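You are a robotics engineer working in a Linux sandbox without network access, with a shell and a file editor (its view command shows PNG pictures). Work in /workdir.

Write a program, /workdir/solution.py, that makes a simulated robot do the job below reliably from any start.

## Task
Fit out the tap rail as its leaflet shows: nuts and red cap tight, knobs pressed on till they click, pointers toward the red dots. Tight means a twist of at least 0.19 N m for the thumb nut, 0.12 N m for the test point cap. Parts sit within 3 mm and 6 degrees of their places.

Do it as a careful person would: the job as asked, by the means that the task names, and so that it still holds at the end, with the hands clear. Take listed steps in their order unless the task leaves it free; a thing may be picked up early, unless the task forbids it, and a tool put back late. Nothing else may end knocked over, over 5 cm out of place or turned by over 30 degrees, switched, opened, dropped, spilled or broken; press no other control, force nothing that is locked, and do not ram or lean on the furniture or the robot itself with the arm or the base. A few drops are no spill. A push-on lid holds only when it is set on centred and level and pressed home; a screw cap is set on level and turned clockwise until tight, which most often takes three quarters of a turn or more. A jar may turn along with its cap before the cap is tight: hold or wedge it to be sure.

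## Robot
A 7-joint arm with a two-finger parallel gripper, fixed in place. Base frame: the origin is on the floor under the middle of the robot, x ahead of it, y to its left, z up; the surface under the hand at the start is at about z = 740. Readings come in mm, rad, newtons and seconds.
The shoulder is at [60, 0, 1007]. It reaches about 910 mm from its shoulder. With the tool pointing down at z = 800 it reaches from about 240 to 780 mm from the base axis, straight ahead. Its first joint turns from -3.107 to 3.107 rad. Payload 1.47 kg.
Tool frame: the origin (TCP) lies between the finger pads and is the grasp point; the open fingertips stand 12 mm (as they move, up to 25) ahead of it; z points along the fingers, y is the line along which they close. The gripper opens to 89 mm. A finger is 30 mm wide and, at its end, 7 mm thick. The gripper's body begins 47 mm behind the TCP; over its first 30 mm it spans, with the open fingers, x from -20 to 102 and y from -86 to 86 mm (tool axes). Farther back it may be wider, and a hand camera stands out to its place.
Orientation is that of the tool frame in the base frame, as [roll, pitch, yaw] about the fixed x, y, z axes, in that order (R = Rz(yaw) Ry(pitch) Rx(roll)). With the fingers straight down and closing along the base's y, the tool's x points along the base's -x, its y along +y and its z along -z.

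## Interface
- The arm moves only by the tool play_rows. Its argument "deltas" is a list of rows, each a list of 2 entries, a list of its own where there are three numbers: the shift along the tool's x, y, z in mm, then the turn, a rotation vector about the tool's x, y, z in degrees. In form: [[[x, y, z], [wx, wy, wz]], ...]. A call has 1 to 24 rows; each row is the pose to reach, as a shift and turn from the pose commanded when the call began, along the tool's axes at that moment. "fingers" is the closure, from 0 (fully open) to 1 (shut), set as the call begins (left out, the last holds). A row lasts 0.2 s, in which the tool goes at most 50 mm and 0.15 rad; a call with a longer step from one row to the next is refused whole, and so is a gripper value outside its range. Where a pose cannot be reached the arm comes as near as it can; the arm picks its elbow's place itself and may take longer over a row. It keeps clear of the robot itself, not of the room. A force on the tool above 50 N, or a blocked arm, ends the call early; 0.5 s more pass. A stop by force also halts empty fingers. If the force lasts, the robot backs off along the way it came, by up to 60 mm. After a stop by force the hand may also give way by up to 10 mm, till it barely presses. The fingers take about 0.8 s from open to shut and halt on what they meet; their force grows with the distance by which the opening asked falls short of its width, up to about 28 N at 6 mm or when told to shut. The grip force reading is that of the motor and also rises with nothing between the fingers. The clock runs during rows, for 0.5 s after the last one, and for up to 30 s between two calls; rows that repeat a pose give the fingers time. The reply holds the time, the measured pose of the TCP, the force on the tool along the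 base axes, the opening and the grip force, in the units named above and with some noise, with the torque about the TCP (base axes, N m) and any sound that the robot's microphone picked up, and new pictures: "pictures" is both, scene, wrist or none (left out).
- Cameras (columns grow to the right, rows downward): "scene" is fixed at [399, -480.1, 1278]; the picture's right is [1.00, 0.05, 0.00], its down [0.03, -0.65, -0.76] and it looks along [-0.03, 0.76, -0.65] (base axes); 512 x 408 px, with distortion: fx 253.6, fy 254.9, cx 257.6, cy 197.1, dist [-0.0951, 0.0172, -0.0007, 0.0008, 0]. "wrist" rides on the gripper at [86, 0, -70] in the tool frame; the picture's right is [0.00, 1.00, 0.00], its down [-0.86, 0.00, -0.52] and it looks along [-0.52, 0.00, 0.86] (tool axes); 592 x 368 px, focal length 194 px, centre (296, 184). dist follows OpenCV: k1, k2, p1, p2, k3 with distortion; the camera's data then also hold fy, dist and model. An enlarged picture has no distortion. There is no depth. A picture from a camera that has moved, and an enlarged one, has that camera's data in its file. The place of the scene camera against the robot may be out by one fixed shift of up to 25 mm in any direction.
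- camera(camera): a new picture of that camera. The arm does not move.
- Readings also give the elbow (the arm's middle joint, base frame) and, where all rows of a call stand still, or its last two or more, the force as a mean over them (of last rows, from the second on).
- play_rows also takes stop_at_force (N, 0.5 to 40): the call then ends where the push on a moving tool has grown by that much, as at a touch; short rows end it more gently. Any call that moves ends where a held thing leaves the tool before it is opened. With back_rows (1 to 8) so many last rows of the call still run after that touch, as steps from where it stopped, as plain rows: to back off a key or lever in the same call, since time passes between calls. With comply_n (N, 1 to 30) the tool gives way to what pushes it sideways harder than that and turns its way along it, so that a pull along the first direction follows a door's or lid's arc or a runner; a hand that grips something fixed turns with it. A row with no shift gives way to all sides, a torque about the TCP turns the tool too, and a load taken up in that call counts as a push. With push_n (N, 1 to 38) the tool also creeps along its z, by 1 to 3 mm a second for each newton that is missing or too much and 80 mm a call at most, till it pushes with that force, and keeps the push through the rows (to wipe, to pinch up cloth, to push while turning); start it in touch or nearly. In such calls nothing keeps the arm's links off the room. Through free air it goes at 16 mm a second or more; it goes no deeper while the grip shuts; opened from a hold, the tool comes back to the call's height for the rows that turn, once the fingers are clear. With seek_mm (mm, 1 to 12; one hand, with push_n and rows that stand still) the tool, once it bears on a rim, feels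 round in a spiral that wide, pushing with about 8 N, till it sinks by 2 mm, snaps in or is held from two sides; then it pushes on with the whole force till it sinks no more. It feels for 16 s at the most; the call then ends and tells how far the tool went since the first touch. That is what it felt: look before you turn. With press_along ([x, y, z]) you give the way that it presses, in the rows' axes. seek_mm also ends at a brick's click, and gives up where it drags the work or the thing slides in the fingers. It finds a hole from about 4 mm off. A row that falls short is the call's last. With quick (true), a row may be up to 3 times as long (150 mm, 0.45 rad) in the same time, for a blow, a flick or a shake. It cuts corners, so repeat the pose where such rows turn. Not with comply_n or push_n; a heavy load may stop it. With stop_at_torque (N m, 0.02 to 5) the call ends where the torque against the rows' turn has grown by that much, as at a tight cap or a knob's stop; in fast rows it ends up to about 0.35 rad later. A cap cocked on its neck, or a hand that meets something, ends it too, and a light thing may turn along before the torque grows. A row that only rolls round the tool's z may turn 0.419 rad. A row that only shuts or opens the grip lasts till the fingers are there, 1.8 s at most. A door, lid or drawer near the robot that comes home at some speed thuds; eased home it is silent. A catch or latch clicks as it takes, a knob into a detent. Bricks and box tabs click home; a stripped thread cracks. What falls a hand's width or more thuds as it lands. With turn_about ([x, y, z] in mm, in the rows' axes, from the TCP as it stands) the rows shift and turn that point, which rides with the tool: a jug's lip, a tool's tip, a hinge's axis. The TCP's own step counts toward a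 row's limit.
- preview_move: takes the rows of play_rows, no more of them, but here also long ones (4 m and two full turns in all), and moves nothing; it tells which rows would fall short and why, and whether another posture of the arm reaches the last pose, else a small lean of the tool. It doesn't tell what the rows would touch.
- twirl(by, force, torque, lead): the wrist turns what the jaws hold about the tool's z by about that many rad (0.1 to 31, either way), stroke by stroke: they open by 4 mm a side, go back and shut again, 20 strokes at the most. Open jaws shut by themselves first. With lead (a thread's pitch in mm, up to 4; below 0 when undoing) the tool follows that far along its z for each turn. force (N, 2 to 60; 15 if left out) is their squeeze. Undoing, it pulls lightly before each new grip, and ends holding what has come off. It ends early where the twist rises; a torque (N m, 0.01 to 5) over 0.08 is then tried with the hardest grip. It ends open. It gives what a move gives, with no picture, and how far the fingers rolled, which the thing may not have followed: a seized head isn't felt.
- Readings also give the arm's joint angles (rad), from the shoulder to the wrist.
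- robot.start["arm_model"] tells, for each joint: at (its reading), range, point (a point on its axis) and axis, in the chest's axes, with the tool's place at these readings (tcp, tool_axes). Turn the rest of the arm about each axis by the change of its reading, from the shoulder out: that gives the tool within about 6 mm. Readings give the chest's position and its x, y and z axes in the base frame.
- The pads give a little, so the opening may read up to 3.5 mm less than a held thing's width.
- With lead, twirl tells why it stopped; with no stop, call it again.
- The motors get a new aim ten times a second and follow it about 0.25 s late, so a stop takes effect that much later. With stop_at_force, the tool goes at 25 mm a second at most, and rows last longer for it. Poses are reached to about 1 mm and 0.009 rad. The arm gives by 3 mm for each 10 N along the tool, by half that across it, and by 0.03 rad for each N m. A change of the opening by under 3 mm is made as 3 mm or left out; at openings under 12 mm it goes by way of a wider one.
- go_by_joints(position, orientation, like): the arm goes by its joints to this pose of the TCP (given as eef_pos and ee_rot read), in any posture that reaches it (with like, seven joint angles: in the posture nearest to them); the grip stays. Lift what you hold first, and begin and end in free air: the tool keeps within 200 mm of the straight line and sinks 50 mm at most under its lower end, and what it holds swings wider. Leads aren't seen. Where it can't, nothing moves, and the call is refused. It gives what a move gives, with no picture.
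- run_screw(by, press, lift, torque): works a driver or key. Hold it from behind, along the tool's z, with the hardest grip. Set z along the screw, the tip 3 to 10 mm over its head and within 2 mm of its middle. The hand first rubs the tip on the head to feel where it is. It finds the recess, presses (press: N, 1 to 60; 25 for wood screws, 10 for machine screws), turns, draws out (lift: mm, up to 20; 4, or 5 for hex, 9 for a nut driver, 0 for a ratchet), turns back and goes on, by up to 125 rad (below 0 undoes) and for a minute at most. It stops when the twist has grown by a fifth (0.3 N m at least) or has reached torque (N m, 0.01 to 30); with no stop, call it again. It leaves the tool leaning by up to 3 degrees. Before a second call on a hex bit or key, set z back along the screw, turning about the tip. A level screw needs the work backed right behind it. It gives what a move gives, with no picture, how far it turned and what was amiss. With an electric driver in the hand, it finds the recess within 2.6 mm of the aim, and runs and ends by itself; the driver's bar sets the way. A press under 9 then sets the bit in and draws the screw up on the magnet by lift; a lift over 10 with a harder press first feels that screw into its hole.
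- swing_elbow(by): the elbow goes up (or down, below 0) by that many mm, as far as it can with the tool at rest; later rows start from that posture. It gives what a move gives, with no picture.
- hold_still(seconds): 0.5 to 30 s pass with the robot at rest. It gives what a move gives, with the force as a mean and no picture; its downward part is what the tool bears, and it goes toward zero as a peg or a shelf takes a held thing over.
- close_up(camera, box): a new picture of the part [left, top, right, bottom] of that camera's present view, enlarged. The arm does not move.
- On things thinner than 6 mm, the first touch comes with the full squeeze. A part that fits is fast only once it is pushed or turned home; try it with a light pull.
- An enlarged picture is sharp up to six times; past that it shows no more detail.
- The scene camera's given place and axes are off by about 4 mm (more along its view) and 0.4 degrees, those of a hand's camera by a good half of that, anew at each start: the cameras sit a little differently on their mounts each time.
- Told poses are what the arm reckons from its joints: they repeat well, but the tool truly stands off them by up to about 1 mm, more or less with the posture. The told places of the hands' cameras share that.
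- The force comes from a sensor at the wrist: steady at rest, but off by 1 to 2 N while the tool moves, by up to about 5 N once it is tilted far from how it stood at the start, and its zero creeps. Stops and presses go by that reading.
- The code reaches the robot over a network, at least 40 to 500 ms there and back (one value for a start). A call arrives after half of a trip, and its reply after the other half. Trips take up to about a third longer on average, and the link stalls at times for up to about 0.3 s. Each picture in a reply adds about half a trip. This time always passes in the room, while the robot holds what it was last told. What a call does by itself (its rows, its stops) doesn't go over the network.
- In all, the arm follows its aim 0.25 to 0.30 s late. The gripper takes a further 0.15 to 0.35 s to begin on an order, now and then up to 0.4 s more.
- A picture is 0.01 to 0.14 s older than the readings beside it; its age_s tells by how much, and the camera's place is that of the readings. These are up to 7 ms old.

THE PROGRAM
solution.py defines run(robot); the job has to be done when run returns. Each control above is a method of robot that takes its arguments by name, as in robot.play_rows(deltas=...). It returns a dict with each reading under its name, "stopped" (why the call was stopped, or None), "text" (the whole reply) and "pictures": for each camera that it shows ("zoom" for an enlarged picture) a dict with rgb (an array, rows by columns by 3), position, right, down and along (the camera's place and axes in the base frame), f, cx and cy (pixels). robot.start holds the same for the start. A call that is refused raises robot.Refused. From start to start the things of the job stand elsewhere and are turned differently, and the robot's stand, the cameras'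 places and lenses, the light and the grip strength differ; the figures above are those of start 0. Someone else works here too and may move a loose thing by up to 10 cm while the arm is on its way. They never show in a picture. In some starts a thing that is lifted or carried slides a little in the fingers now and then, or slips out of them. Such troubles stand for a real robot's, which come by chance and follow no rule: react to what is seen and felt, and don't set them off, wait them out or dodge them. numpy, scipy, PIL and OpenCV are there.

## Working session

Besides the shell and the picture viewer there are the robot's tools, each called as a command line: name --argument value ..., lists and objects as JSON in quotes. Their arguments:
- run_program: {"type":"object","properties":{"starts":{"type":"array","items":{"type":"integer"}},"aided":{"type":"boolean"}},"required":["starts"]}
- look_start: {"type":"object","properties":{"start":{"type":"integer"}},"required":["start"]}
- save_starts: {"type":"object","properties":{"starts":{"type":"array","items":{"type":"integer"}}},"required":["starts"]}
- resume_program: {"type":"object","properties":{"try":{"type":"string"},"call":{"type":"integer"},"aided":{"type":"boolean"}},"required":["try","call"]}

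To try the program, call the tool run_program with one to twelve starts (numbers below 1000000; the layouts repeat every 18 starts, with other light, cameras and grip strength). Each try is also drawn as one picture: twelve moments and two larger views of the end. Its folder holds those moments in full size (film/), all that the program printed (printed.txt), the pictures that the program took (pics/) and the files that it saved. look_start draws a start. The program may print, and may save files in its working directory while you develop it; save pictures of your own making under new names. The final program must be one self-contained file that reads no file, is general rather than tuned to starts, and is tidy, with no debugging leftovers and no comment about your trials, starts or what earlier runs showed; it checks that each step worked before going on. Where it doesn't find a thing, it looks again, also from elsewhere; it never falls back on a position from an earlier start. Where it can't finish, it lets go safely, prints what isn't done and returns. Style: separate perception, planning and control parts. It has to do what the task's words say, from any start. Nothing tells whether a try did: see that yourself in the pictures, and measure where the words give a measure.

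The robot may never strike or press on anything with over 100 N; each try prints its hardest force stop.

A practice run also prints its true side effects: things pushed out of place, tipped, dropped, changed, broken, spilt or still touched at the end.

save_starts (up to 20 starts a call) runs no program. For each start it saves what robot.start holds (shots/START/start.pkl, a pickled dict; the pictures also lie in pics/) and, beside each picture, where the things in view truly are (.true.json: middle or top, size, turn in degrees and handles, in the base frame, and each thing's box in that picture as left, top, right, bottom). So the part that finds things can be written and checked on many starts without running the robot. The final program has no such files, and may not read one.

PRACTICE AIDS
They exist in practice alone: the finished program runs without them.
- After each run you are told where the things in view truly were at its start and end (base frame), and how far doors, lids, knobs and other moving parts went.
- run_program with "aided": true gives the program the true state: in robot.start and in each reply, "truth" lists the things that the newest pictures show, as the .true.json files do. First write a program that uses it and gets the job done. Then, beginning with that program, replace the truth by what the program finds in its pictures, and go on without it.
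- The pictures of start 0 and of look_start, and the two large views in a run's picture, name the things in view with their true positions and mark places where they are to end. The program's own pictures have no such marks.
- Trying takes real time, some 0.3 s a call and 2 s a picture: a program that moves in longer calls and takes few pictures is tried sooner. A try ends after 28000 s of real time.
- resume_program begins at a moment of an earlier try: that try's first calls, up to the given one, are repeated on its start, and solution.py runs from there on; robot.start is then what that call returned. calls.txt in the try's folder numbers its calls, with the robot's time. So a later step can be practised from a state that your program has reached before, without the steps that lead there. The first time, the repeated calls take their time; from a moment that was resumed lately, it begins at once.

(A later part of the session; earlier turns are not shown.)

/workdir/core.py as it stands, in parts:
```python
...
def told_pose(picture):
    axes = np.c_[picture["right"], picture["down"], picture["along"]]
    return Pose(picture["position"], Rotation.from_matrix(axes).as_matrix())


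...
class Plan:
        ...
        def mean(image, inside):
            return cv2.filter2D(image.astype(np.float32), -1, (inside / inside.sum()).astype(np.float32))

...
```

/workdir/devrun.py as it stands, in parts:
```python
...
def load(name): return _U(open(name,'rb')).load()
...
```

View /workdir/tmp/a.png

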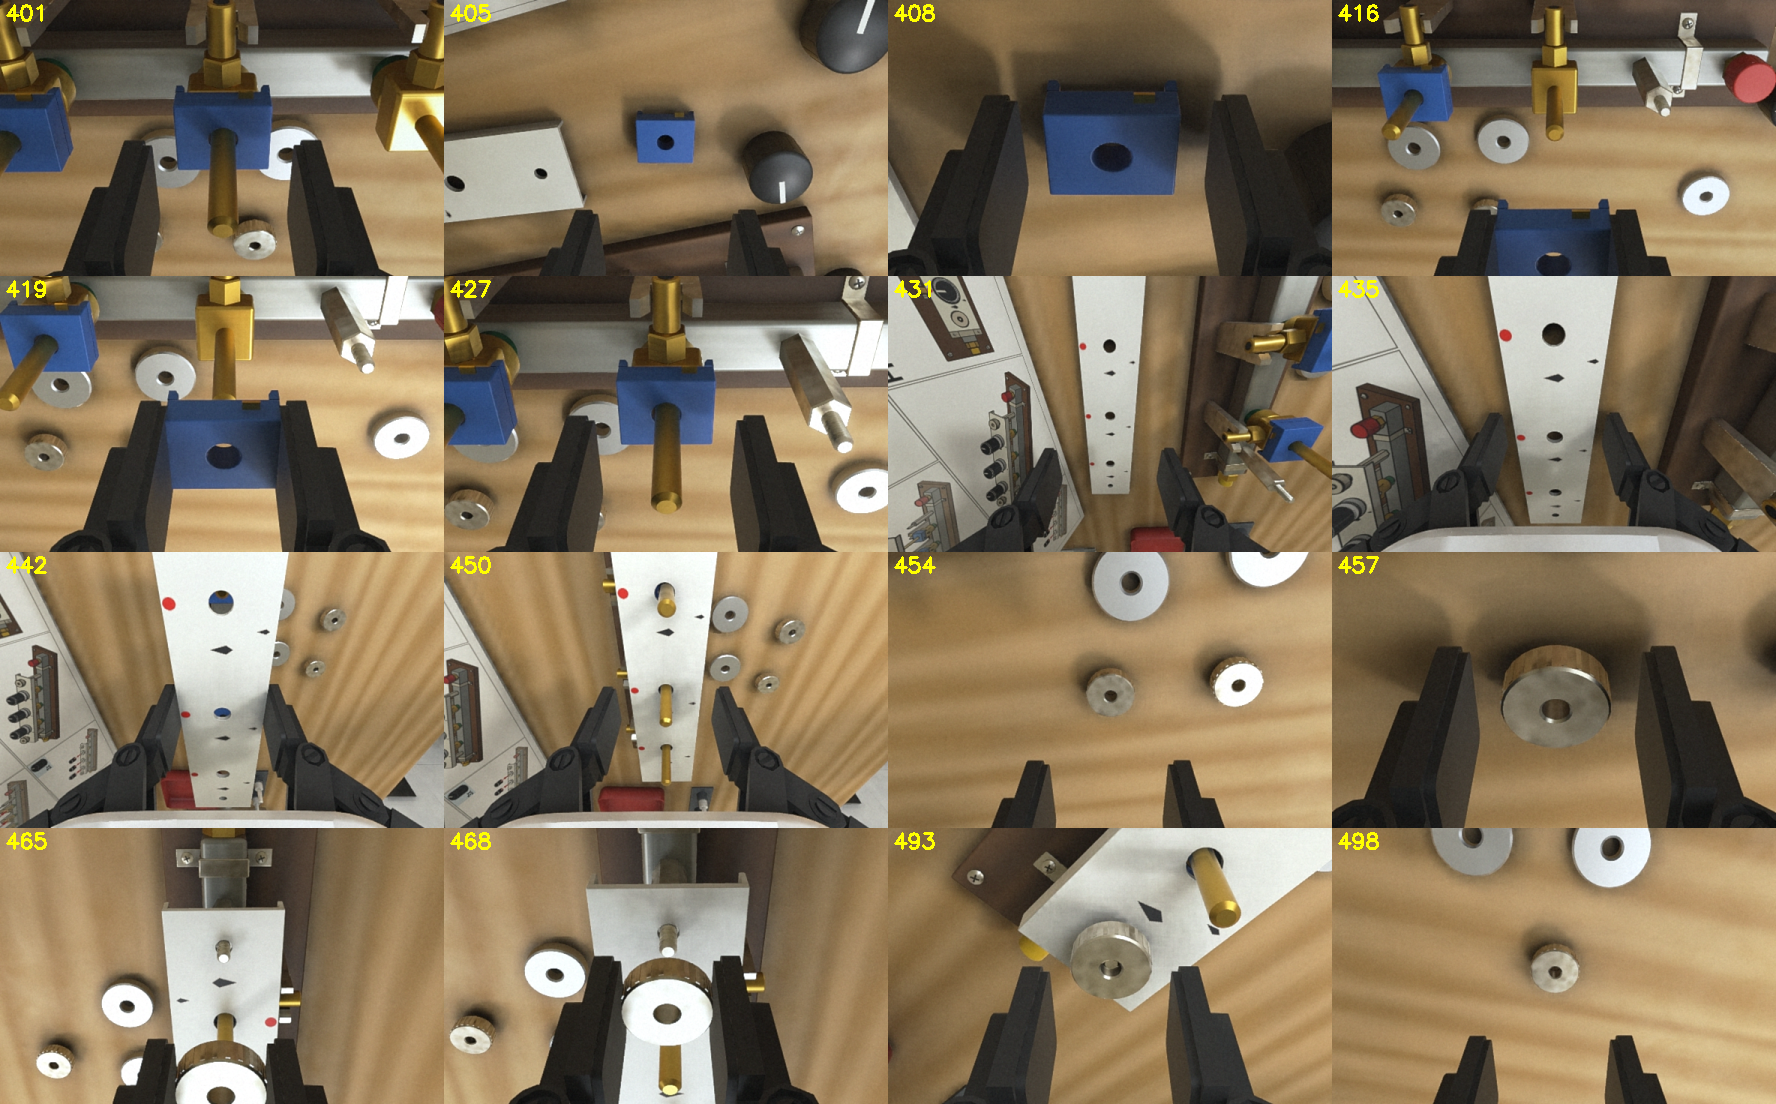

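```bash
cd /workdir; cat runs/053_start82/pics/427_zoom.json; echo; cat > tmp/hidden.py <<'EOF'
import cv2,glob,json,sys,numpy as np
# usage: hidden.py run  start:x,y,yaw ...   (rail origin and heading)
def pics(run):
    out=[]
    for f in sorted(glob.glob(f'/workdir/runs/{run}/pics/*zoom.json'),key=lambda f:int(f.split('/')[-1].split('_')[0])):
        out.append((int(f.split('/')[-1].split('_')[0]),f[:-4]+'png',json.load(open(f))))
    return out
def proj(j,p):
    d=np.array(p)-j['position']; z=d@j['along']
    return np.array([j['cx']+j['f']*(d@j['right'])/z,j['cy']+j['f']*(d@j['down'])/z]),z
rows=[]
for a in sys.argv[2:]:
    s,v=a.split(':'); x,y,yaw=map(float,v.split(',')); ex=np.array([np.cos(np.radians(yaw)),np.sin(np.radians(yaw)),0])
    P=pics(f'{sys.argv[1]}_start{s}'); row=[]
    for z,test in ((41,lambda b,g,r:(g>r*1.25)&(g>b*1.05)),(76,lambda b,g,r:(b>r*1.4))):
        for t in (-70,0,70):
            p=np.array([x,y,740+z])+t*ex; best=None
            for n,f,j in P:
                uv,d=proj(j,p)
                if 40<d<175 and abs(uv-[j['cx'],j['cy']]).min()>-1:
                    im=cv2.imread(f); h,w=im.shape[:2]
                    if abs(uv[0]-w/2)<0.06*w and abs(uv[1]-h/2)<0.06*h:
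                        r=int(j['f']*24/d); u,vv=uv.astype(int)
                        c=cv2.getRectSubPix(im,(2*r,2*r),(float(u),float(vv)))
                        if test(*np.moveaxis(c.astype(float)+8,-1,0)).mean()>0.04: best=(n,c)
            c=cv2.resize(best[1],(150,150),interpolation=cv2.INTER_AREA) if best else np.zeros((150,150,3),np.uint8)
            cv2.putText(c,f'{s}:{best[0] if best else "-"}',(2,14),0,0.5,(0,255,255),1); row.append(c)
    rows.append(np.hstack(row))
if len(rows)%2: rows.append(rows[0]*0)
n=len(rows)//2
cv2.imwrite('/workdir/tmp/a.png',np.hstack([np.vstack(rows[:n]),np.zeros((150*n,12,3),np.uint8),np.vstack(rows[n:])]))
EOF
./py tmp/hidden.py 053 72:593.5,15,-90 73:593.5,65,-90 74:165,-543.5,180 75:593.5,115,-90 76:115,-543.5,180 77:165,-543.5,180 78:643.5,15,-90 79:593.5,15,-90 80:593.5,65,-90 81:593.5,65,-90 82:593.5,115,-90 83:593.5,165,-90
```

```text
{"position": [679.0, 47.4, 928.8], "right": [-0.0038, -1.0, 0.0013], "down": [-0.8548, 0.0039, 0.5191], "along": [-0.5191, 0.0009, -0.8548], "f": 583.7, "cx": 305.5, "cy": 115.6, "age_s": 0.038}
```

View /workdir/tmp/a.png

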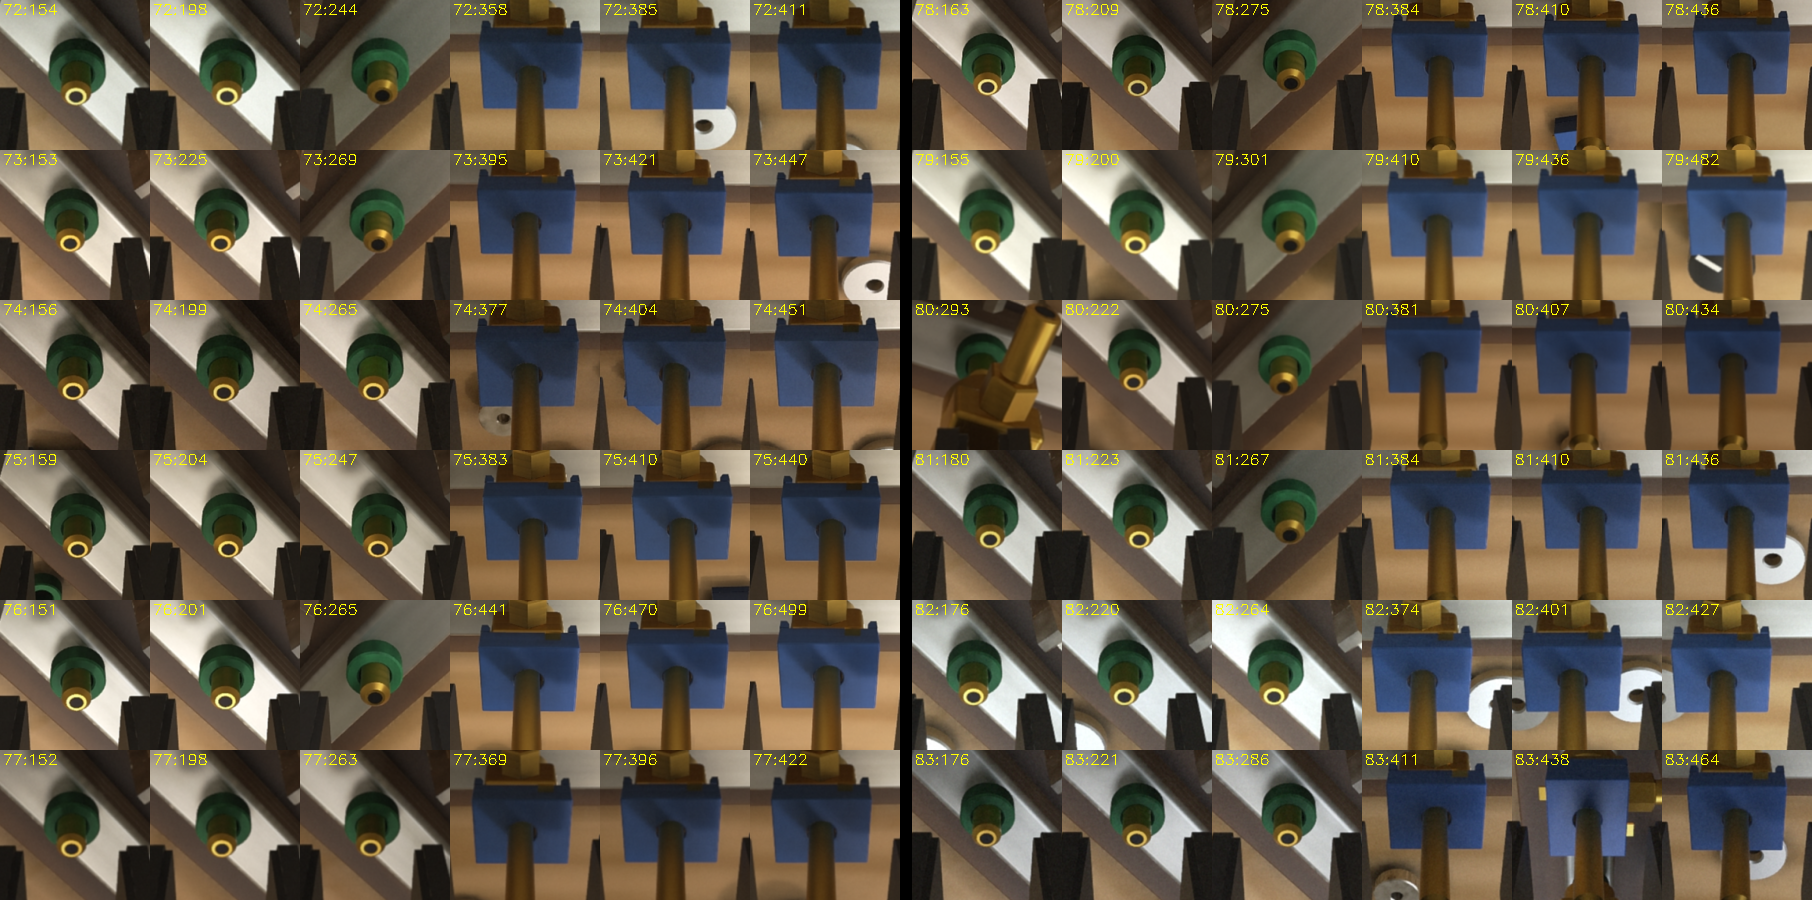

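run_program --starts '[84,85,86,87,88,89,90,91,92,93,94,95]'

```text
start 84: the program ran to its end; ended at 1476 s after 730 calls; force stops 0; side effects: none; picture: runs/054_start84/film.png
truly, at the start (base frame, mm): tap seal middle [176.0, -446.0, 744.0], turned -65.0 degrees; gas tap middle [175.0, -346.0, 776.0], turned 40.0 degrees; spark switch middle [-29.0, -407.0, 746.0], turned 57.0 degrees; bezel middle [-180.0, -664.0, 744.0], turned 113.0 degrees; tap seal middle [215.0, -421.0, 744.0], turned -158.0 degrees; gas tap middle [131.0, -483.0, 776.0], turned -173.0 degrees; spark switch middle [-194.0, -443.0, 746.0], turned -104.0 degrees; bezel middle [98.0, -391.0, 744.0], turned 1.0 degrees; tap seal middle [146.0, -612.0, 744.0], turned -118.0 degrees; gas tap middle [249.0, -575.0, 776.0], turned 119.0 degrees; spark switch middle [-75.0, -470.0, 746.0], turned 164.0 degrees; bezel middle [16.0, -321.0, 744.0], turned -139.0 degrees; control panel middle [39.0, -678.0, 745.0], turned -178.0 degrees; control knob middle [-295.0, -439.0, 753.0], turned -32.0 degrees; control knob middle [-296.0, -618.0, 753.0], turned -70.0 degrees; control knob middle [-256.0, -514.0, 753.0], turned 161.0 degrees
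truly, at the end (base frame, mm): gas tap middle [85.0, -557.0, 818.0], turned 180.0 degrees; bezel middle [85.0, -544.0, 826.0], turned -177.0 degrees; gas tap middle [-55.0, -557.0, 818.0], turned 180.0 degrees; bezel middle [-56.0, -544.0, 826.0], turned -29.0 degrees; gas tap middle [15.0, -558.0, 818.0], turned -180.0 degrees; bezel middle [15.0, -544.0, 826.0], turned -131.0 degrees; control panel middle [9.0, -543.0, 816.0], turned -180.0 degrees; control knob middle [85.0, -544.0, 847.0], turned 180.0 degrees; control knob middle [-55.0, -543.0, 847.0], turned -180.0 degrees; control knob middle [15.0, -544.0, 847.0], turned -178.0 degrees; thumb nut middle [127.0, -543.0, 829.0], turned -179.0 degrees; thumb nut middle [-107.0, -543.0, 829.0], turned 161.0 degrees; test point cap middle [-163.0, -543.0, 790.0], turned 153.0 degrees; tap rail leaflet middle [87.0, -839.0, 873.0], turned -179.0 degrees; tin leaflet middle [-360.0, -842.0, 873.0], turned 180.0 degrees; orange t-shirt middle [-456.0, -601.0, 773.0], its own corners (two of the hem, then the upper outer ends) [[-463.0, -520.0, 741.0], [-451.0, -592.0, 741.0], [-557.0, -646.0, 741.0], [-381.0, -544.0, 741.0]], the middle of its top edge [-479.0, -686.0, 743.0], 21% lying open
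The tap rail is fitted out.

start 85: the program ran to its end; ended at 1441 s after 675 calls; force stops 0; side effects: none; picture: runs/054_start85/film.png
truly, at the start (base frame, mm): tap seal middle [653.0, 293.0, 744.0], turned 1.0 degrees; gas tap middle [506.0, 353.0, 776.0], turned -53.0 degrees; spark switch middle [752.0, -36.0, 746.0], turned -146.0 degrees; bezel middle [369.0, 304.0, 744.0], turned -17.0 degrees; tap seal middle [637.0, 331.0, 744.0], turned 44.0 degrees; gas tap middle [416.0, 392.0, 776.0], turned -152.0 degrees; spark switch middle [734.0, -200.0, 746.0], turned -77.0 degrees; bezel middle [469.0, 11.0, 744.0], turned 29.0 degrees; tap seal middle [420.0, 276.0, 744.0], turned -130.0 degrees; gas tap middle [354.0, 221.0, 776.0], turned 77.0 degrees; spark switch middle [679.0, -116.0, 746.0], turned 21.0 degrees; bezel middle [491.0, -188.0, 744.0], turned -113.0 degrees; control panel middle [729.0, 156.0, 745.0], turned -96.0 degrees; control knob middle [468.0, -76.0, 753.0], turned -37.0 degrees; control knob middle [601.0, -175.0, 753.0], turned 16.0 degrees; control knob middle [687.0, -52.0, 753.0], turned -113.0 degrees
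truly, at the end (base frame, mm): gas tap middle [607.0, 116.0, 818.0], turned -90.0 degrees; bezel middle [594.0, 45.0, 826.0], turned -57.0 degrees; gas tap middle [608.0, 45.0, 818.0], turned -90.0 degrees; bezel middle [594.0, 115.0, 826.0], turned 79.0 degrees; gas tap middle [607.0, 185.0, 818.0], turned -90.0 degrees; bezel middle [594.0, 186.0, 826.0], turned -153.0 degrees; control panel middle [592.0, 111.0, 816.0], turned -90.0 degrees; control knob middle [594.0, 45.0, 847.0], turned -90.0 degrees; control knob middle [593.0, 115.0, 847.0], turned -90.0 degrees; control knob middle [593.0, 185.0, 847.0], turned -90.0 degrees; thumb nut middle [593.0, 227.0, 829.0], turned -27.0 degrees; thumb nut middle [593.0, -7.0, 829.0], turned 26.0 degrees; test point cap middle [593.0, -63.0, 790.0], turned -1.0 degrees; tap rail leaflet middle [892.0, 160.0, 873.0], turned -90.0 degrees; tin leaflet middle [892.0, -260.0, 873.0], turned -90.0 degrees; orange t-shirt middle [651.0, -356.0, 773.0], its own corners (two of the hem, then the upper outer ends) [[570.0, -363.0, 741.0], [642.0, -350.0, 741.0], [696.0, -457.0, 741.0], [594.0, -280.0, 741.0]], the middle of its top edge [736.0, -378.0, 743.0], 21% lying open
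The tap rail is fitted out.

start 86: the program ran to its end; ended at 1473 s after 736 calls; force stops 1, the hardest at 50 N; side effects: none; picture: runs/054_start86/film.png
truly, at the start (base frame, mm): tap seal middle [582.0, 278.0, 744.0], turned 85.0 degrees; gas tap middle [455.0, 159.0, 776.0], turned 68.0 degrees; spark switch middle [556.0, -163.0, 746.0], turned 85.0 degrees; bezel middle [495.0, 40.0, 744.0], turned 88.0 degrees; tap seal middle [573.0, 43.0, 744.0], turned -43.0 degrees; gas tap middle [732.0, 258.0, 776.0], turned -113.0 degrees; spark switch middle [733.0, -188.0, 746.0], turned 88.0 degrees; bezel middle [549.0, -78.0, 744.0], turned -36.0 degrees; tap seal middle [365.0, 96.0, 744.0], turned -32.0 degrees; gas tap middle [663.0, 217.0, 776.0], turned -30.0 degrees; spark switch middle [571.0, -224.0, 746.0], turned 151.0 degrees; bezel middle [653.0, -232.0, 744.0], turned 76.0 degrees; control panel middle [790.0, 53.0, 745.0], turned -89.0 degrees; control knob middle [790.0, -146.0, 753.0], turned -19.0 degrees; control knob middle [538.0, -296.0, 753.0], turned -156.0 degrees; control knob middle [780.0, -259.0, 753.0], turned -31.0 degrees
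truly, at the end (base frame, mm): gas tap middle [657.0, 85.0, 818.0], turned -89.0 degrees; bezel middle [644.0, -55.0, 826.0], turned 77.0 degrees; gas tap middle [658.0, -55.0, 818.0], turned -89.0 degrees; bezel middle [644.0, 85.0, 826.0], turned 154.0 degrees; gas tap middle [658.0, 15.0, 818.0], turned -91.0 degrees; bezel middle [644.0, 15.0, 826.0], turned 136.0 degrees; control panel middle [643.0, 11.0, 816.0], turned -90.0 degrees; control knob middle [644.0, 15.0, 847.0], turned -90.0 degrees; control knob middle [643.0, 85.0, 847.0], turned -90.0 degrees; control knob middle [644.0, -55.0, 847.0], turned -89.0 degrees; thumb nut middle [643.0, -107.0, 829.0], turned -63.0 degrees; thumb nut middle [643.0, 127.0, 829.0], turned 27.0 degrees; test point cap middle [643.0, -163.0, 790.0], turned -100.0 degrees; tap rail leaflet middle [942.0, 60.0, 873.0], turned -90.0 degrees; tin leaflet middle [942.0, -360.0, 873.0], turned -90.0 degrees; orange t-shirt middle [701.0, -456.0, 773.0], its own corners (two of the hem, then the upper outer ends) [[620.0, -463.0, 741.0], [692.0, -450.0, 741.0], [746.0, -557.0, 741.0], [644.0, -380.0, 741.0]], the middle of its top edge [786.0, -478.0, 743.0], 21% lying open
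The tap rail is fitted out.

start 87: the program ran to its end; ended at 1541 s after 793 calls; force stops 0; side effects: none; picture: runs/054_start87/film.png
truly, at the start (base frame, mm): tap seal middle [491.0, 282.0, 744.0], turned 79.0 degrees; gas tap middle [514.0, 176.0, 776.0], turned 86.0 degrees; spark switch middle [721.0, 4.0, 746.0], turned -14.0 degrees; bezel middle [459.0, 61.0, 744.0], turned -94.0 degrees; tap seal middle [399.0, 302.0, 744.0], turned 23.0 degrees; gas tap middle [676.0, 391.0, 776.0], turned -46.0 degrees; spark switch middle [756.0, -74.0, 746.0], turned -100.0 degrees; bezel middle [526.0, 53.0, 744.0], turned 131.0 degrees; tap seal middle [519.0, 128.0, 744.0], turned 39.0 degrees; gas tap middle [487.0, 377.0, 776.0], turned -48.0 degrees; spark switch middle [506.0, -141.0, 746.0], turned -90.0 degrees; bezel middle [475.0, -27.0, 744.0], turned 55.0 degrees; control panel middle [705.0, 190.0, 745.0], turned -93.0 degrees; control knob middle [615.0, -143.0, 753.0], turned -11.0 degrees; control knob middle [666.0, -59.0, 753.0], turned -159.0 degrees; control knob middle [730.0, -138.0, 753.0], turned 126.0 degrees
truly, at the end (base frame, mm): gas tap middle [607.0, 235.0, 818.0], turned -90.0 degrees; bezel middle [594.0, 95.0, 826.0], turned -85.0 degrees; gas tap middle [607.0, 95.0, 818.0], turned -91.0 degrees; bezel middle [593.0, 165.0, 826.0], turned -20.0 degrees; gas tap middle [607.0, 165.0, 818.0], turned -90.0 degrees; bezel middle [594.0, 235.0, 826.0], turned 106.0 degrees; control panel middle [594.0, 160.0, 816.0], turned -90.0 degrees; control knob middle [593.0, 165.0, 847.0], turned -91.0 degrees; control knob middle [594.0, 235.0, 847.0], turned -93.0 degrees; control knob middle [593.0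, 95.0, 847.0], turned -91.0 degrees; thumb nut middle [593.0, 277.0, 829.0], turned 173.0 degrees; thumb nut middle [593.0, 43.0, 829.0], turned 148.0 degrees; test point cap middle [593.0, -13.0, 790.0], turned 157.0 degrees; tap rail leaflet middle [888.0, 223.0, 873.0], turned -93.0 degrees; tin leaflet middle [892.0, -210.0, 873.0], turned -90.0 degrees; orange t-shirt middle [651.0, -306.0, 773.0], its own corners (two of the hem, then the upper outer ends) [[570.0, -313.0, 741.0], [642.0, -301.0, 741.0], [696.0, -407.0, 741.0], [594.0, -231.0, 741.0]], the middle of its top edge [736.0, -329.0, 743.0], 21% lying open
seal at x = -70 on the rail: the seal is not between the fingers
knob at x = 0 on the rail: it does not point to its dot
knob at x = 70 on the rail: it does not point to its dot
The tap rail is fitted out.

start 88: the program ran to its end; ended at 2060 s after 990 calls; force stops 0; side effects: none; picture: runs/054_start88/film.png
truly, at the start (base frame, mm): tap seal middle [339.0, -416.0, 744.0], turned 38.0 degrees; gas tap middle [191.0, -295.0, 776.0], turned 31.0 degrees; spark switch middle [-22.0, -678.0, 746.0], turned -166.0 degrees; bezel middle [91.0, -461.0, 744.0], turned -168.0 degrees; tap seal middle [311.0, -606.0, 744.0], turned -77.0 degrees; gas tap middle [312.0, -550.0, 776.0], turned -23.0 degrees; spark switch middle [50.0, -404.0, 746.0], turned -179.0 degrees; bezel middle [-26.0, -448.0, 744.0], turned 131.0 degrees; tap seal middle [148.0, -469.0, 744.0], turned -127.0 degrees; gas tap middle [229.0, -417.0, 776.0], turned 106.0 degrees; spark switch middle [-143.0, -443.0, 746.0], turned -146.0 degrees; bezel middle [-173.0, -509.0, 744.0], turned -86.0 degrees; control panel middle [168.0, -682.0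, 745.0], turned -174.0 degrees; control knob middle [-87.0, -698.0, 753.0], turned -84.0 degrees; control knob middle [-175.0, -576.0, 753.0], turned 25.0 degrees; control knob middle [-170.0, -657.0, 753.0], turned -52.0 degrees
truly, at the end (base frame, mm): gas tap middle [45.0, -557.0, 818.0], turned 179.0 degrees; bezel middle [185.0, -544.0, 826.0], turned 78.0 degrees; gas tap middle [115.0, -557.0, 818.0], turned -179.0 degrees; bezel middle [115.0, -544.0, 826.0], turned -33.0 degrees; gas tap middle [185.0, -558.0, 818.0], turned -179.0 degrees; bezel middle [45.0, -544.0, 826.0], turned -25.0 degrees; control panel middle [110.0, -544.0, 816.0], turned -180.0 degrees; control knob middle [45.0, -544.0, 847.0], turned -180.0 degrees; control knob middle [185.0, -544.0, 847.0], turned 180.0 degrees; control knob middle [115.0, -543.0, 847.0], turned -178.0 degrees; thumb nut middle [-7.0, -543.0, 829.0], turned 136.0 degrees; thumb nut middle [227.0, -543.0, 829.0], turned -14.0 degrees; test point cap middle [-63.0, -543.0, 790.0], turned -2.0 degrees; tap rail leaflet middle [199.0, -842.0, 873.0], turned -178.0 degrees; tin leaflet middle [-260.0, -842.0, 873.0], turned 180.0 degrees; orange t-shirt middle [-356.0, -601.0, 773.0], its own corners (two of the hem, then the upper outer ends) [[-363.0, -520.0, 741.0], [-351.0, -592.0, 741.0], [-457.0, -646.0, 741.0], [-281.0, -544.0, 741.0]], the middle of its top edge [-379.0, -686.0, 743.0], 21% lying open
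tap at x = 0 on the rail: the arm did not arrive: stopped in row 12: the held thing left the tool; the commanded pose is now the measured one
tap at x = 70 on the rail: the arm did not arrive: stopped in row 9: the held thing left the tool; the commanded pose is now the measured one
bezel at x = -70 on the rail: the arm did not arrive: stopped in row 4: the held thing left the tool; the commanded pose is now the measured one
bezel at x = -70 on the rail: the arm did not arrive: stopped in row 7: the held thing left the tool; the commanded pose is now the measured one
bezel at x = 0 on the rail: the arm did not arrive: stopped in row 5: the held thing left the tool; the commanded pose is now the measured one
knob at x = 0 on the rail: it does not point to its dot
The tap rail is fitted out.

start 89: the program ran to its end; ended at 1561 s after 760 calls; force stops 0; side effects: none; picture: runs/054_start89/film.png
truly, at the start (base frame, mm): tap seal middle [695.0, 341.0, 744.0], turned 97.0 degrees; gas tap middle [520.0, 67.0, 776.0], turned 142.0 degrees; spark switch middle [553.0, 148.0, 746.0], turned -105.0 degrees; bezel middle [575.0, -94.0, 744.0], turned -6.0 degrees; tap seal middle [573.0, 76.0, 744.0], turned -170.0 degrees; gas tap middle [502.0, 252.0, 776.0], turned -164.0 degrees; spark switch middle [790.0, -124.0, 746.0], turned -138.0 degrees; bezel middle [522.0, -20.0, 744.0], turned 116.0 degrees; tap seal middle [555.0, 274.0, 744.0], turned -28.0 degrees; gas tap middle [789.0, 346.0, 776.0], turned 120.0 degrees; spark switch middle [532.0, -173.0, 746.0], turned -2.0 degrees; bezel middle [515.0, -103.0, 744.0], turned 82.0 degrees; control panel middle [758.0, 172.0, 745.0], turned -91.0 degrees; control knob middle [623.0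, -159.0, 753.0], turned 92.0 degrees; control knob middle [724.0, -97.0, 753.0], turned 70.0 degrees; control knob middle [691.0, -155.0, 753.0], turned -80.0 degrees
truly, at the end (base frame, mm): gas tap middle [657.0, 185.0, 818.0], turned -91.0 degrees; bezel middle [644.0, 46.0, 826.0], turned 11.0 degrees; gas tap middle [657.0, 115.0, 818.0], turned -90.0 degrees; bezel middle [644.0, 116.0, 826.0], turned 146.0 degrees; gas tap middle [657.0, 46.0, 818.0], turned -90.0 degrees; bezel middle [643.0, 186.0, 826.0], turned 142.0 degrees; control panel middle [643.0, 110.0, 816.0], turned -90.0 degrees; control knob middle [643.0, 186.0, 847.0], turned -91.0 degrees; control knob middle [643.0, 46.0, 847.0], turned -87.0 degrees; control knob middle [643.0, 115.0, 847.0], turned -93.0 degrees; thumb nut middle [643.0, 227.0, 829.0], turned 68.0 degrees; thumb nut middle [643.0, -7.0, 829.0], turned 59.0 degrees; test point cap middle [643.0, -63.0, 790.0], turned -85.0 degrees; tap rail leaflet middle [946.0, 179.0, 873.0], turned -89.0 degrees; tin leaflet middle [942.0, -260.0, 873.0], turned -90.0 degrees; orange t-shirt middle [701.0, -356.0, 773.0], its own corners (two of the hem, then the upper outer ends) [[620.0, -363.0, 741.0], [692.0, -350.0, 741.0], [746.0, -457.0, 741.0], [644.0, -280.0, 741.0]], the middle of its top edge [786.0, -378.0, 743.0], 21% lying open
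The tap rail is fitted out.

start 90: the program ran to its end; ended at 2256 s after 1037 calls; force stops 0; side effects: none; picture: runs/054_start90/film.png
truly, at the start (base frame, mm): tap seal middle [527.0, 81.0, 744.0], turned 171.0 degrees; gas tap middle [403.0, 159.0, 776.0], turned 63.0 degrees; spark switch middle [693.0, -118.0, 746.0], turned -149.0 degrees; bezel middle [475.0, -59.0, 744.0], turned -173.0 degrees; tap seal middle [475.0, 177.0, 744.0], turned -173.0 degrees; gas tap middle [558.0, 279.0, 776.0], turned -160.0 degrees; spark switch middle [755.0, -148.0, 746.0], turned -118.0 degrees; bezel middle [507.0, 2.0, 744.0], turned -18.0 degrees; tap seal middle [412.0, 267.0, 744.0], turned 102.0 degrees; gas tap middle [702.0, 265.0, 776.0], turned -140.0 degrees; spark switch middle [407.0, 61.0, 746.0], turned -143.0 degrees; bezel middle [515.0, -194.0, 744.0], turned -81.0 degrees; control panel middle [713.0, 55.0, 745.0], turned -88.0 degrees; control knob middle [507.0, -288.0, 753.0], turned 78.0 degrees; control knob middle [704.0, -270.0, 753.0], turned -100.0 degrees; control knob middle [656.0, -210.0, 753.0], turned -20.0 degrees
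truly, at the end (base frame, mm): gas tap middle [608.0, -55.0, 818.0], turned -91.0 degrees; bezel middle [594.0, 86.0, 826.0], turned -144.0 degrees; gas tap middle [607.0, 85.0, 818.0], turned -90.0 degrees; bezel middle [594.0, -55.0, 826.0], turned -167.0 degrees; gas tap middle [607.0, 15.0, 818.0], turned -90.0 degrees; bezel middle [594.0, 15.0, 826.0], turned -62.0 degrees; control panel middle [594.0, 10.0, 816.0], turned -90.0 degrees; control knob middle [593.0, 85.0, 847.0], turned -89.0 degrees; control knob middle [594.0, 15.0, 847.0], turned -89.0 degrees; control knob middle [594.0, -55.0, 847.0], turned -90.0 degrees; thumb nut middle [593.0, -107.0, 829.0], turned -163.0 degrees; thumb nut middle [593.0, 127.0, 829.0], turned 13.0 degrees; test point cap middle [593.0, -163.0, 790.0], turned -140.0 degrees; tap rail leaflet middle [892.0, 60.0, 873.0], turned -90.0 degrees; tin leaflet middle [892.0, -360.0, 873.0], turned -90.0 degrees; orange t-shirt middle [651.0, -456.0, 773.0], its own corners (two of the hem, then the upper outer ends) [[570.0, -463.0, 741.0], [642.0, -450.0, 741.0], [696.0, -557.0, 741.0], [594.0, -380.0, 741.0]], the middle of its top edge [736.0, -478.0, 743.0], 21% lying open
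red cap at x = 178 on the rail: the arm did not arrive: stopped in row 9: the held thing left the tool; the commanded pose is now the measured one
tap at x = -70 on the rail: the arm did not arrive: stopped in row 5: the held thing left the tool; the commanded pose is now the measured one
spark switch at x = 70 on the rail: the spark switch has moved in the fingers
thumb nut at x = -112 on the rail: the arm did not arrive: stopped in row 7: the held thing left the tool; the commanded pose is now the measured one
thumb nut at x = 122 on the rail: the arm did not arrive: stopped in row 4: the held thing left the tool; the commanded pose is now the measured one
The tap rail is fitted out.

start 91: the program ran to its end; ended at 1625 s after 738 calls; force stops 0; side effects: none; picture: runs/054_start91/film.png
truly, at the start (base frame, mm): tap seal middle [413.0, 285.0, 744.0], turned -92.0 degrees; gas tap middle [483.0, 227.0, 776.0], turned -131.0 degrees; spark switch middle [738.0, -76.0, 746.0], turned 146.0 degrees; bezel middle [499.0, -33.0, 744.0], turned -5.0 degrees; tap seal middle [465.0, 111.0, 744.0], turned -131.0 degrees; gas tap middle [749.0, 308.0, 776.0], turned 142.0 degrees; spark switch middle [496.0, 59.0, 746.0], turned 133.0 degrees; bezel middle [496.0, -235.0, 744.0], turned 122.0 degrees; tap seal middle [522.0, 163.0, 744.0], turned 145.0 degrees; gas tap middle [562.0, 243.0, 776.0], turned -150.0 degrees; spark switch middle [683.0, -128.0, 746.0], turned 40.0 degrees; bezel middle [510.0, -145.0, 744.0], turned -92.0 degrees; control panel middle [725.0, 116.0, 745.0], turned -98.0 degrees; control knob middle [565.0, -236.0, 753.0], turned 90.0 degrees; control knob middle [633.0, -192.0, 753.0], turned -166.0 degrees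; control knob middle [696.0, -248.0, 753.0], turned 41.0 degrees
truly, at the end (base frame, mm): gas tap middle [607.0, 135.0, 818.0], turned -90.0 degrees; bezel middle [594.0, -5.0, 826.0], turned 135.0 degrees; gas tap middle [608.0, -5.0, 818.0], turned -89.0 degrees; bezel middle [594.0, 136.0, 826.0], turned 81.0 degrees; gas tap middle [607.0, 65.0, 818.0], turned -90.0 degrees; bezel middle [594.0, 65.0, 826.0], turned -63.0 degrees; control panel middle [593.0, 60.0, 816.0], turned -90.0 degrees; control knob middle [594.0, 135.0, 847.0], turned -92.0 degrees; control knob middle [593.0, 65.0, 847.0], turned -92.0 degrees; control knob middle [594.0, -5.0, 847.0], turned -90.0 degrees; thumb nut middle [593.0, -57.0, 829.0], turned -147.0 degrees; thumb nut middle [593.0, 177.0, 829.0], turned -168.0 degrees; test point cap middle [593.0, -113.0, 790.0], turned 89.0 degrees; tap rail leaflet middle [892.0, 110.0, 873.0], turned -90.0 degrees; tin leaflet middle [892.0, -310.0, 873.0], turned -90.0 degrees; orange t-shirt middle [651.0, -406.0, 773.0], its own corners (two of the hem, then the upper outer ends) [[570.0, -413.0, 741.0], [642.0, -400.0, 741.0], [696.0, -507.0, 741.0], [594.0, -330.0, 741.0]], the middle of its top edge [736.0, -428.0, 743.0], 21% lying open
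knob at x = 70 on the rail: it does not point to its dot
The tap rail is fitted out.

start 92: the program ran to its end; ended at 1466 s after 773 calls; force stops 0; side effects: none; picture: runs/054_start92/film.png
truly, at the start (base frame, mm): tap seal middle [300.0, -460.0, 744.0], turned 41.0 degrees; gas tap middle [401.0, -563.0, 776.0], turned 103.0 degrees; spark switch middle [172.0, -480.0, 746.0], turned -139.0 degrees; bezel middle [312.0, -398.0, 744.0], turned -104.0 degrees; tap seal middle [384.0, -333.0, 744.0], turned 32.0 degrees; gas tap middle [167.0, -346.0, 776.0], turned -49.0 degrees; spark switch middle [-47.0, -695.0, 746.0], turned 143.0 degrees; bezel middle [60.0, -420.0, 744.0], turned 165.0 degrees; tap seal middle [434.0, -635.0, 744.0], turned 168.0 degrees; gas tap middle [486.0, -396.0, 776.0], turned -40.0 degrees; spark switch middle [-126.0, -684.0, 746.0], turned 168.0 degrees; bezel middle [135.0, -417.0, 744.0], turned 84.0 degrees; control panel middle [202.0, -664.0, 745.0], turned 179.0 degrees; control knob middle [-116.0, -623.0, 753.0], turned -33.0 degrees; control knob middle [-147.0, -516.0, 753.0], turned 45.0 degrees; control knob middle [-35.0, -483.0, 753.0], turned 84.0 degrees
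truly, at the end (base frame, mm): gas tap middle [165.0, -557.0, 818.0], turned -180.0 degrees; spark switch middle [95.0, -542.0, 811.0], turned -2.0 degrees; bezel middle [312.0, -398.0, 744.0], turned -104.0 degrees; gas tap middle [95.0, -557.0, 818.0], turned 179.0 degrees; spark switch middle [235.0, -543.0, 811.0], turned 0.0 degrees; bezel middle [60.0, -420.0, 744.0], turned 165.0 degrees; gas tap middle [235.0, -557.0, 818.0], turned -180.0 degrees; spark switch middle [165.0, -542.0, 810.0], turned 180.0 degrees; bezel middle [135.0, -417.0, 744.0], turned 84.0 degrees; control panel middle [157.0, -621.0, 752.0], turned 177.0 degrees; control knob middle [-116.0, -623.0, 753.0], turned -33.0 degrees; control knob middle [-147.0, -516.0, 753.0], turned 45.0 degrees; control knob middle [-35.0, -483.0, 753.0], turned 84.0 degrees; thumb nut middle [246.0, -466.0, 747.0], turned -40.0 degrees; thumb nut middle [208.0, -414.0, 747.0], turned -79.0 degrees; test point cap middle [-13.0, -543.0, 790.0], turned 158.0 degrees
control panel at x = 0 on the rail: the arm did not arrive: stopped in row 7: the held thing left the tool; the commanded pose is now the measured one
control panel at x = 0 on the rail: no control panel was found
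control panel at x = 0 on the rail: no control panel was found
control panel at x = 0 on the rail: no control panel was found
control panel at x = 0 on the rail: no control panel was found
control panel at x = 0 on the rail: no control panel was found
control panel at x = 0 on the rail: no control panel was found
control panel at x = 0 on the rail: no control panel was found
Stopped: the control panel at x = 0 on the rail could not be fitted.
Not done: control panel at x = 0 on the rail; thumb nut at x = -112 on the rail; thumb nut at x = 122 on the rail; bezel at x = -70 on the rail; bezel at x = 0 on the rail; bezel at x = 70 on the rail; knob at x = -70 on the rail; knob at x = 0 on the rail; knob at x = 70 on the rail

start 93: the program ran to its end; ended at 1621 s after 638 calls; force stops 0; side effects: none; picture: runs/054_start93/film.png
truly, at the start (base frame, mm): tap seal middle [541.0, 147.0, 744.0], turned -170.0 degrees; gas tap middle [308.0, 187.0, 776.0], turned 110.0 degrees; spark switch middle [476.0, 82.0, 746.0], turned -179.0 degrees; bezel middle [386.0, 103.0, 744.0], turned 167.0 degrees; tap seal middle [521.0, 358.0, 744.0], turned 154.0 degrees; gas tap middle [533.0, 237.0, 776.0], turned 110.0 degrees; spark switch middle [614.0, -149.0, 746.0], turned 8.0 degrees; bezel middle [497.0, -58.0, 744.0], turned -111.0 degrees; tap seal middle [370.0, 228.0, 744.0], turned 55.0 degrees; gas tap middle [661.0, 376.0, 776.0], turned 47.0 degrees; spark switch middle [718.0, -61.0, 746.0], turned 58.0 degrees; bezel middle [446.0, 152.0, 744.0], turned 6.0 degrees; control panel middle [705.0, 147.0, 745.0], turned -86.0 degrees; control knob middle [673.0, -170.0, 753.0], turned 178.0 degrees; control knob middle [481.0, -147.0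, 753.0], turned -33.0 degrees; control knob middle [748.0, -177.0, 753.0], turned 134.0 degrees
truly, at the end (base frame, mm): gas tap middle [606.0, 185.0, 818.0], turned -90.0 degrees; spark switch middle [476.0, 82.0, 746.0], turned -179.0 degrees; bezel middle [386.0, 103.0, 744.0], turned 167.0 degrees; gas tap middle [607.0, 115.0, 818.0], turned -90.0 degrees; spark switch middle [614.0, -149.0, 746.0], turned 8.0 degrees; bezel middle [497.0, -58.0, 744.0], turned -111.0 degrees; gas tap middle [754.0, 334.0, 752.0], turned 132.0 degrees; spark switch middle [718.0, -61.0, 746.0], turned 58.0 degrees; bezel middle [446.0, 152.0, 744.0], turned 6.0 degrees; control panel middle [333.0, 306.0, 745.0], turned -90.0 degrees; control knob middle [673.0, -170.0, 753.0], turned 178.0 degrees; control knob middle [481.0, -147.0, 753.0], turned -33.0 degrees; control knob middle [748.0, -177.0, 753.0], turned 134.0 degrees; thumb nut middle [538.0, -153.0, 747.0], turned -173.0 degrees; thumb nut middle [418.0, 324.0, 747.0], turned 157.0 degrees; test point cap middle [593.0, -63.0, 790.0], turned 163.0 degrees
seal at x = 70 on the rail: the arm did not arrive: stopped in row 5: the held thing left the tool; the commanded pose is now the measured one
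tap at x = 70 on the rail: the arm did not arrive: stopped in row 10: the held thing left the tool; the commanded pose is now the measured one
tap at x = 70 on the rail: the arm did not arrive: stopped in row 5: the held thing left the tool; the commanded pose is now the measured one
tap at x = 70 on the rail: no tap can be gripped
tap at x = 70 on the rail: no tap can be gripped
tap at x = 70 on the rail: no tap can be gripped
tap at x = 70 on the rail: no tap can be gripped
tap at x = 70 on the rail: no tap can be gripped
tap at x = 70 on the rail: no tap can be gripped
Stopped: the tap at x = 70 on the rail could not be fitted.
Not done: tap at x = 70 on the rail; spark switch at x = -70 on the rail; spark switch at x = 0 on the rail; spark switch at x = 70 on the rail; control panel at x = 0 on the rail; thumb nut at x = -112 on the rail; thumb nut at x = 122 on the rail; bezel at x = -70 on the rail; bezel at x = 0 on the rail; bezel at x = 70 on the rail; knob at x = -70 on the rail; knob at x = 0 on the rail; knob at x = 70 on the rail

start 94: the program ran to its end; ended at 1509 s after 721 calls; force stops 0; side effects: none; picture: runs/054_start94/film.png
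truly, at the start (base frame, mm): tap seal middle [153.0, -454.0, 744.0], turned -87.0 degrees; gas tap middle [415.0, -393.0, 776.0], turned -67.0 degrees; spark switch middle [-12.0, -657.0, 746.0], turned 156.0 degrees; bezel middle [40.0, -405.0, 744.0], turned 127.0 degrees; tap seal middle [438.0, -733.0, 744.0], turned -61.0 degrees; gas tap middle [236.0, -484.0, 776.0], turned 39.0 degrees; spark switch middle [-66.0, -695.0, 746.0], turned 154.0 degrees; bezel middle [-23.0, -464.0, 744.0], turned 180.0 degrees; tap seal middle [372.0, -581.0, 744.0], turned -50.0 degrees; gas tap middle [276.0, -378.0, 776.0], turned 19.0 degrees; spark switch middle [-182.0, -413.0, 746.0], turned -168.0 degrees; bezel middle [-85.0, -427.0, 744.0], turned -175.0 degrees; control panel middle [188.0, -660.0, 745.0], turned 173.0 degrees; control knob middle [120.0, -398.0, 753.0], turned -41.0 degrees; control knob middle [-154.0, -526.0, 753.0], turned -50.0 degrees; control knob middle [-170.0, -681.0, 753.0], turned -161.0 degrees
truly, at the end (base frame, mm): gas tap middle [115.0, -557.0, 818.0], turned 180.0 degrees; bezel middle [45.0, -544.0, 826.0], turned 157.0 degrees; gas tap middle [185.0, -557.0, 818.0], turned 180.0 degrees; bezel middle [186.0, -544.0, 826.0], turned 0.0 degrees; gas tap middle [45.0, -558.0, 818.0], turned 180.0 degrees; bezel middle [115.0, -544.0, 826.0], turned -145.0 degrees; control panel middle [110.0, -544.0, 816.0], turned 180.0 degrees; control knob middle [115.0, -543.0, 847.0], turned -179.0 degrees; control knob middle [185.0, -543.0, 847.0], turned 180.0 degrees; control knob middle [45.0, -544.0, 847.0], turned -180.0 degrees; thumb nut middle [-7.0, -543.0, 829.0], turned -85.0 degrees; thumb nut middle [227.0, -543.0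, 829.0], turned 82.0 degrees; test point cap middle [-63.0, -543.0, 790.0], turned 51.0 degrees; tap rail leaflet middle [160.0, -842.0, 873.0], turned -180.0 degrees; tin leaflet middle [-260.0, -842.0, 873.0], turned -180.0 degrees; orange t-shirt middle [-356.0, -601.0, 773.0], its own corners (two of the hem, then the upper outer ends) [[-363.0, -520.0, 741.0], [-351.0, -592.0, 741.0], [-457.0, -646.0, 741.0], [-281.0, -544.0, 741.0]], the middle of its top edge [-379.0, -686.0, 743.0], 21% lying open
The tap rail is fitted out.

start 95: the program ran to its end; ended at 1613 s after 770 calls; force stops 0; side effects: none; picture: runs/054_start95/film.png
truly, at the start (base frame, mm): tap seal middle [59.0, -481.0, 744.0], turned 90.0 degrees; gas tap middle [323.0, -501.0, 776.0], turned 120.0 degrees; spark switch middle [23.0, -695.0, 746.0], turned 89.0 degrees; bezel middle [148.0, -351.0, 744.0], turned -12.0 degrees; tap seal middle [172.0, -409.0, 744.0], turned 169.0 degrees; gas tap middle [409.0, -524.0, 776.0], turned -50.0 degrees; spark switch middle [9.0, -632.0, 746.0], turned 104.0 degrees; bezel middle [268.0, -416.0, 744.0], turned 127.0 degrees; tap seal middle [420.0, -654.0, 744.0], turned 64.0 degrees; gas tap middle [358.0, -439.0, 776.0], turned -83.0 degrees; spark switch middle [-132.0, -469.0, 746.0], turned 51.0 degrees; bezel middle [-102.0, -605.0, 744.0], turned -71.0 degrees; control panel middle [189.0, -682.0, 745.0], turned 180.0 degrees; control knob middle [-51.0, -460.0, 753.0], turned -102.0 degrees; control knob middle [-42.0, -707.0, 753.0], turned 113.0 degrees; control knob middle [108.0, -414.0, 753.0], turned -23.0 degrees
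truly, at the end (base frame, mm): gas tap middle [95.0, -557.0, 818.0], turned -179.0 degrees; bezel middle [165.0, -543.0, 826.0], turned -12.0 degrees; gas tap middle [165.0, -557.0, 818.0], turned -180.0 degrees; bezel middle [95.0, -543.0, 826.0], turned 97.0 degrees; gas tap middle [235.0, -557.0, 818.0], turned 180.0 degrees; bezel middle [236.0, -543.0, 826.0], turned -1.0 degrees; control panel middle [160.0, -543.0, 816.0], turned 180.0 degrees; control knob middle [235.0, -543.0, 847.0], turned -180.0 degrees; control knob middle [95.0, -543.0, 847.0], turned 179.0 degrees; control knob middle [165.0, -543.0, 847.0], turned 180.0 degrees; thumb nut middle [43.0, -543.0, 829.0], turned 134.0 degrees; thumb nut middle [277.0, -543.0, 829.0], turned -115.0 degrees; test point cap middle [-13.0, -543.0, 790.0], turned -102.0 degrees; tap rail leaflet middle [289.0, -845.0, 873.0], turned -180.0 degrees; tin leaflet middle [-210.0, -842.0, 873.0], turned 180.0 degrees; orange t-shirt middle [-306.0, -601.0, 773.0], its own corners (two of the hem, then the upper outer ends) [[-313.0, -520.0, 741.0], [-301.0, -592.0, 741.0], [-407.0, -646.0, 741.0], [-231.0, -544.0, 741.0]], the middle of its top edge [-329.0, -686.0, 743.0], 21% lying open
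knob at x = 70 on the rail: it does not point to its dot
The tap rail is fitted out.
```

```bash
cd /workdir; ls runs/054_start92/pics/*.png | sed 's/.*\///; s/_zoom.png//' | tr '\n' ' '; echo; ls runs/054_start93/pics/*.png | sed 's/.*\///; s/_zoom.png//' | tr '\n' ' '; cat > tmp/pics.py <<'EOF'
import cv2,glob,sys,numpy as np
# usage: pics.py COLS WIDTH run:n,n,lo-hi ...
cols,W=int(sys.argv[1]),int(sys.argv[2]); ims=[]
for a in sys.argv[3:]:
    run,v=a.split(':')
    fs={int(f.split('/')[-1].split('_')[0]):f for f in glob.glob(f'/workdir/runs/{run}/pics/*zoom.png')}
    for t in v.split(','):
        lo,hi=(map(int,t.split('-')) if '-' in t else (int(t),int(t)))
        for n in sorted(fs):
            if lo<=n<=hi:
                i=cv2.resize(cv2.imread(fs[n]),(W,W*368//592),interpolation=cv2.INTER_AREA); cv2.putText(i,f'{run[-2:]}:{n}',(5,20),0,0.7,(0,255,255),2); ims.append(i)
while len(ims)%cols: ims.append(ims[0]*0)
cv2.imwrite('/workdir/tmp/a.png',np.vstack([np.hstack(ims[i:i+cols]) for i in range(0,len(ims),cols)]))
EOF
./py tmp/pics.py 3 560 054_start92:445-480
```

```text
000_scene.png 000_wrist.png 004 008 011 015 018 022 025 029 032 036 041 045 048 052 055 059 065 069 078 081 115 122 126 133 136 163 167 171 178 181 207 213 216 233 237 244 247 273 278 281 289 292 300 305 309 312 320 323 331 335 339 346 349 357 362 365 372 375 384 388 391 398 401 410 414 417 435 438 445 449 457 462 465 478 482 486 489 492 495 498 501 505 508 511 514 517 520 523 526 532 536 539 542 545 548 551 555 558 561 564 567 570 573 576 582 586 589 592 595 598 601 604 608 611 614 617 620 623 626 632 636 639 642 645 648 651 654 657 661 664 667 670 673 676 681 686 689 692 695 698 701 704 707 710 713 716 719 723 726 731 735 738 741 744 747 750 754 757 760 763 766 769 772 775 780 784 787 790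 794 797 800 803 806 809 812 815 818 821 824 
000_scene.png 000_wrist.png 004 008 012 015 019 022 026 030 033 037 042 046 050 053 057 060 067 072 082 085 110 117 120 128 131 165 170 173 181 184 210 215 218 227 232 235 238 241 245 249 254 257 273 276 279 282 288 291 298 301 327 332 335 344 347 355 361 364 372 375 384 388 391 408 411 423 427 431 434 437 440 443 447 450 453 456 462 465 476 480 485 488 491 494 500 503 519 524 527 530 533 536 539 542 545 549 555 559 562 565 568 572 575 578 581 584 591 595 598 601 604 607 610 614 617 620 626 630 633 636 640 643 646 649 652 655 662 666 669 672 675 678 681 684 687 691 
```

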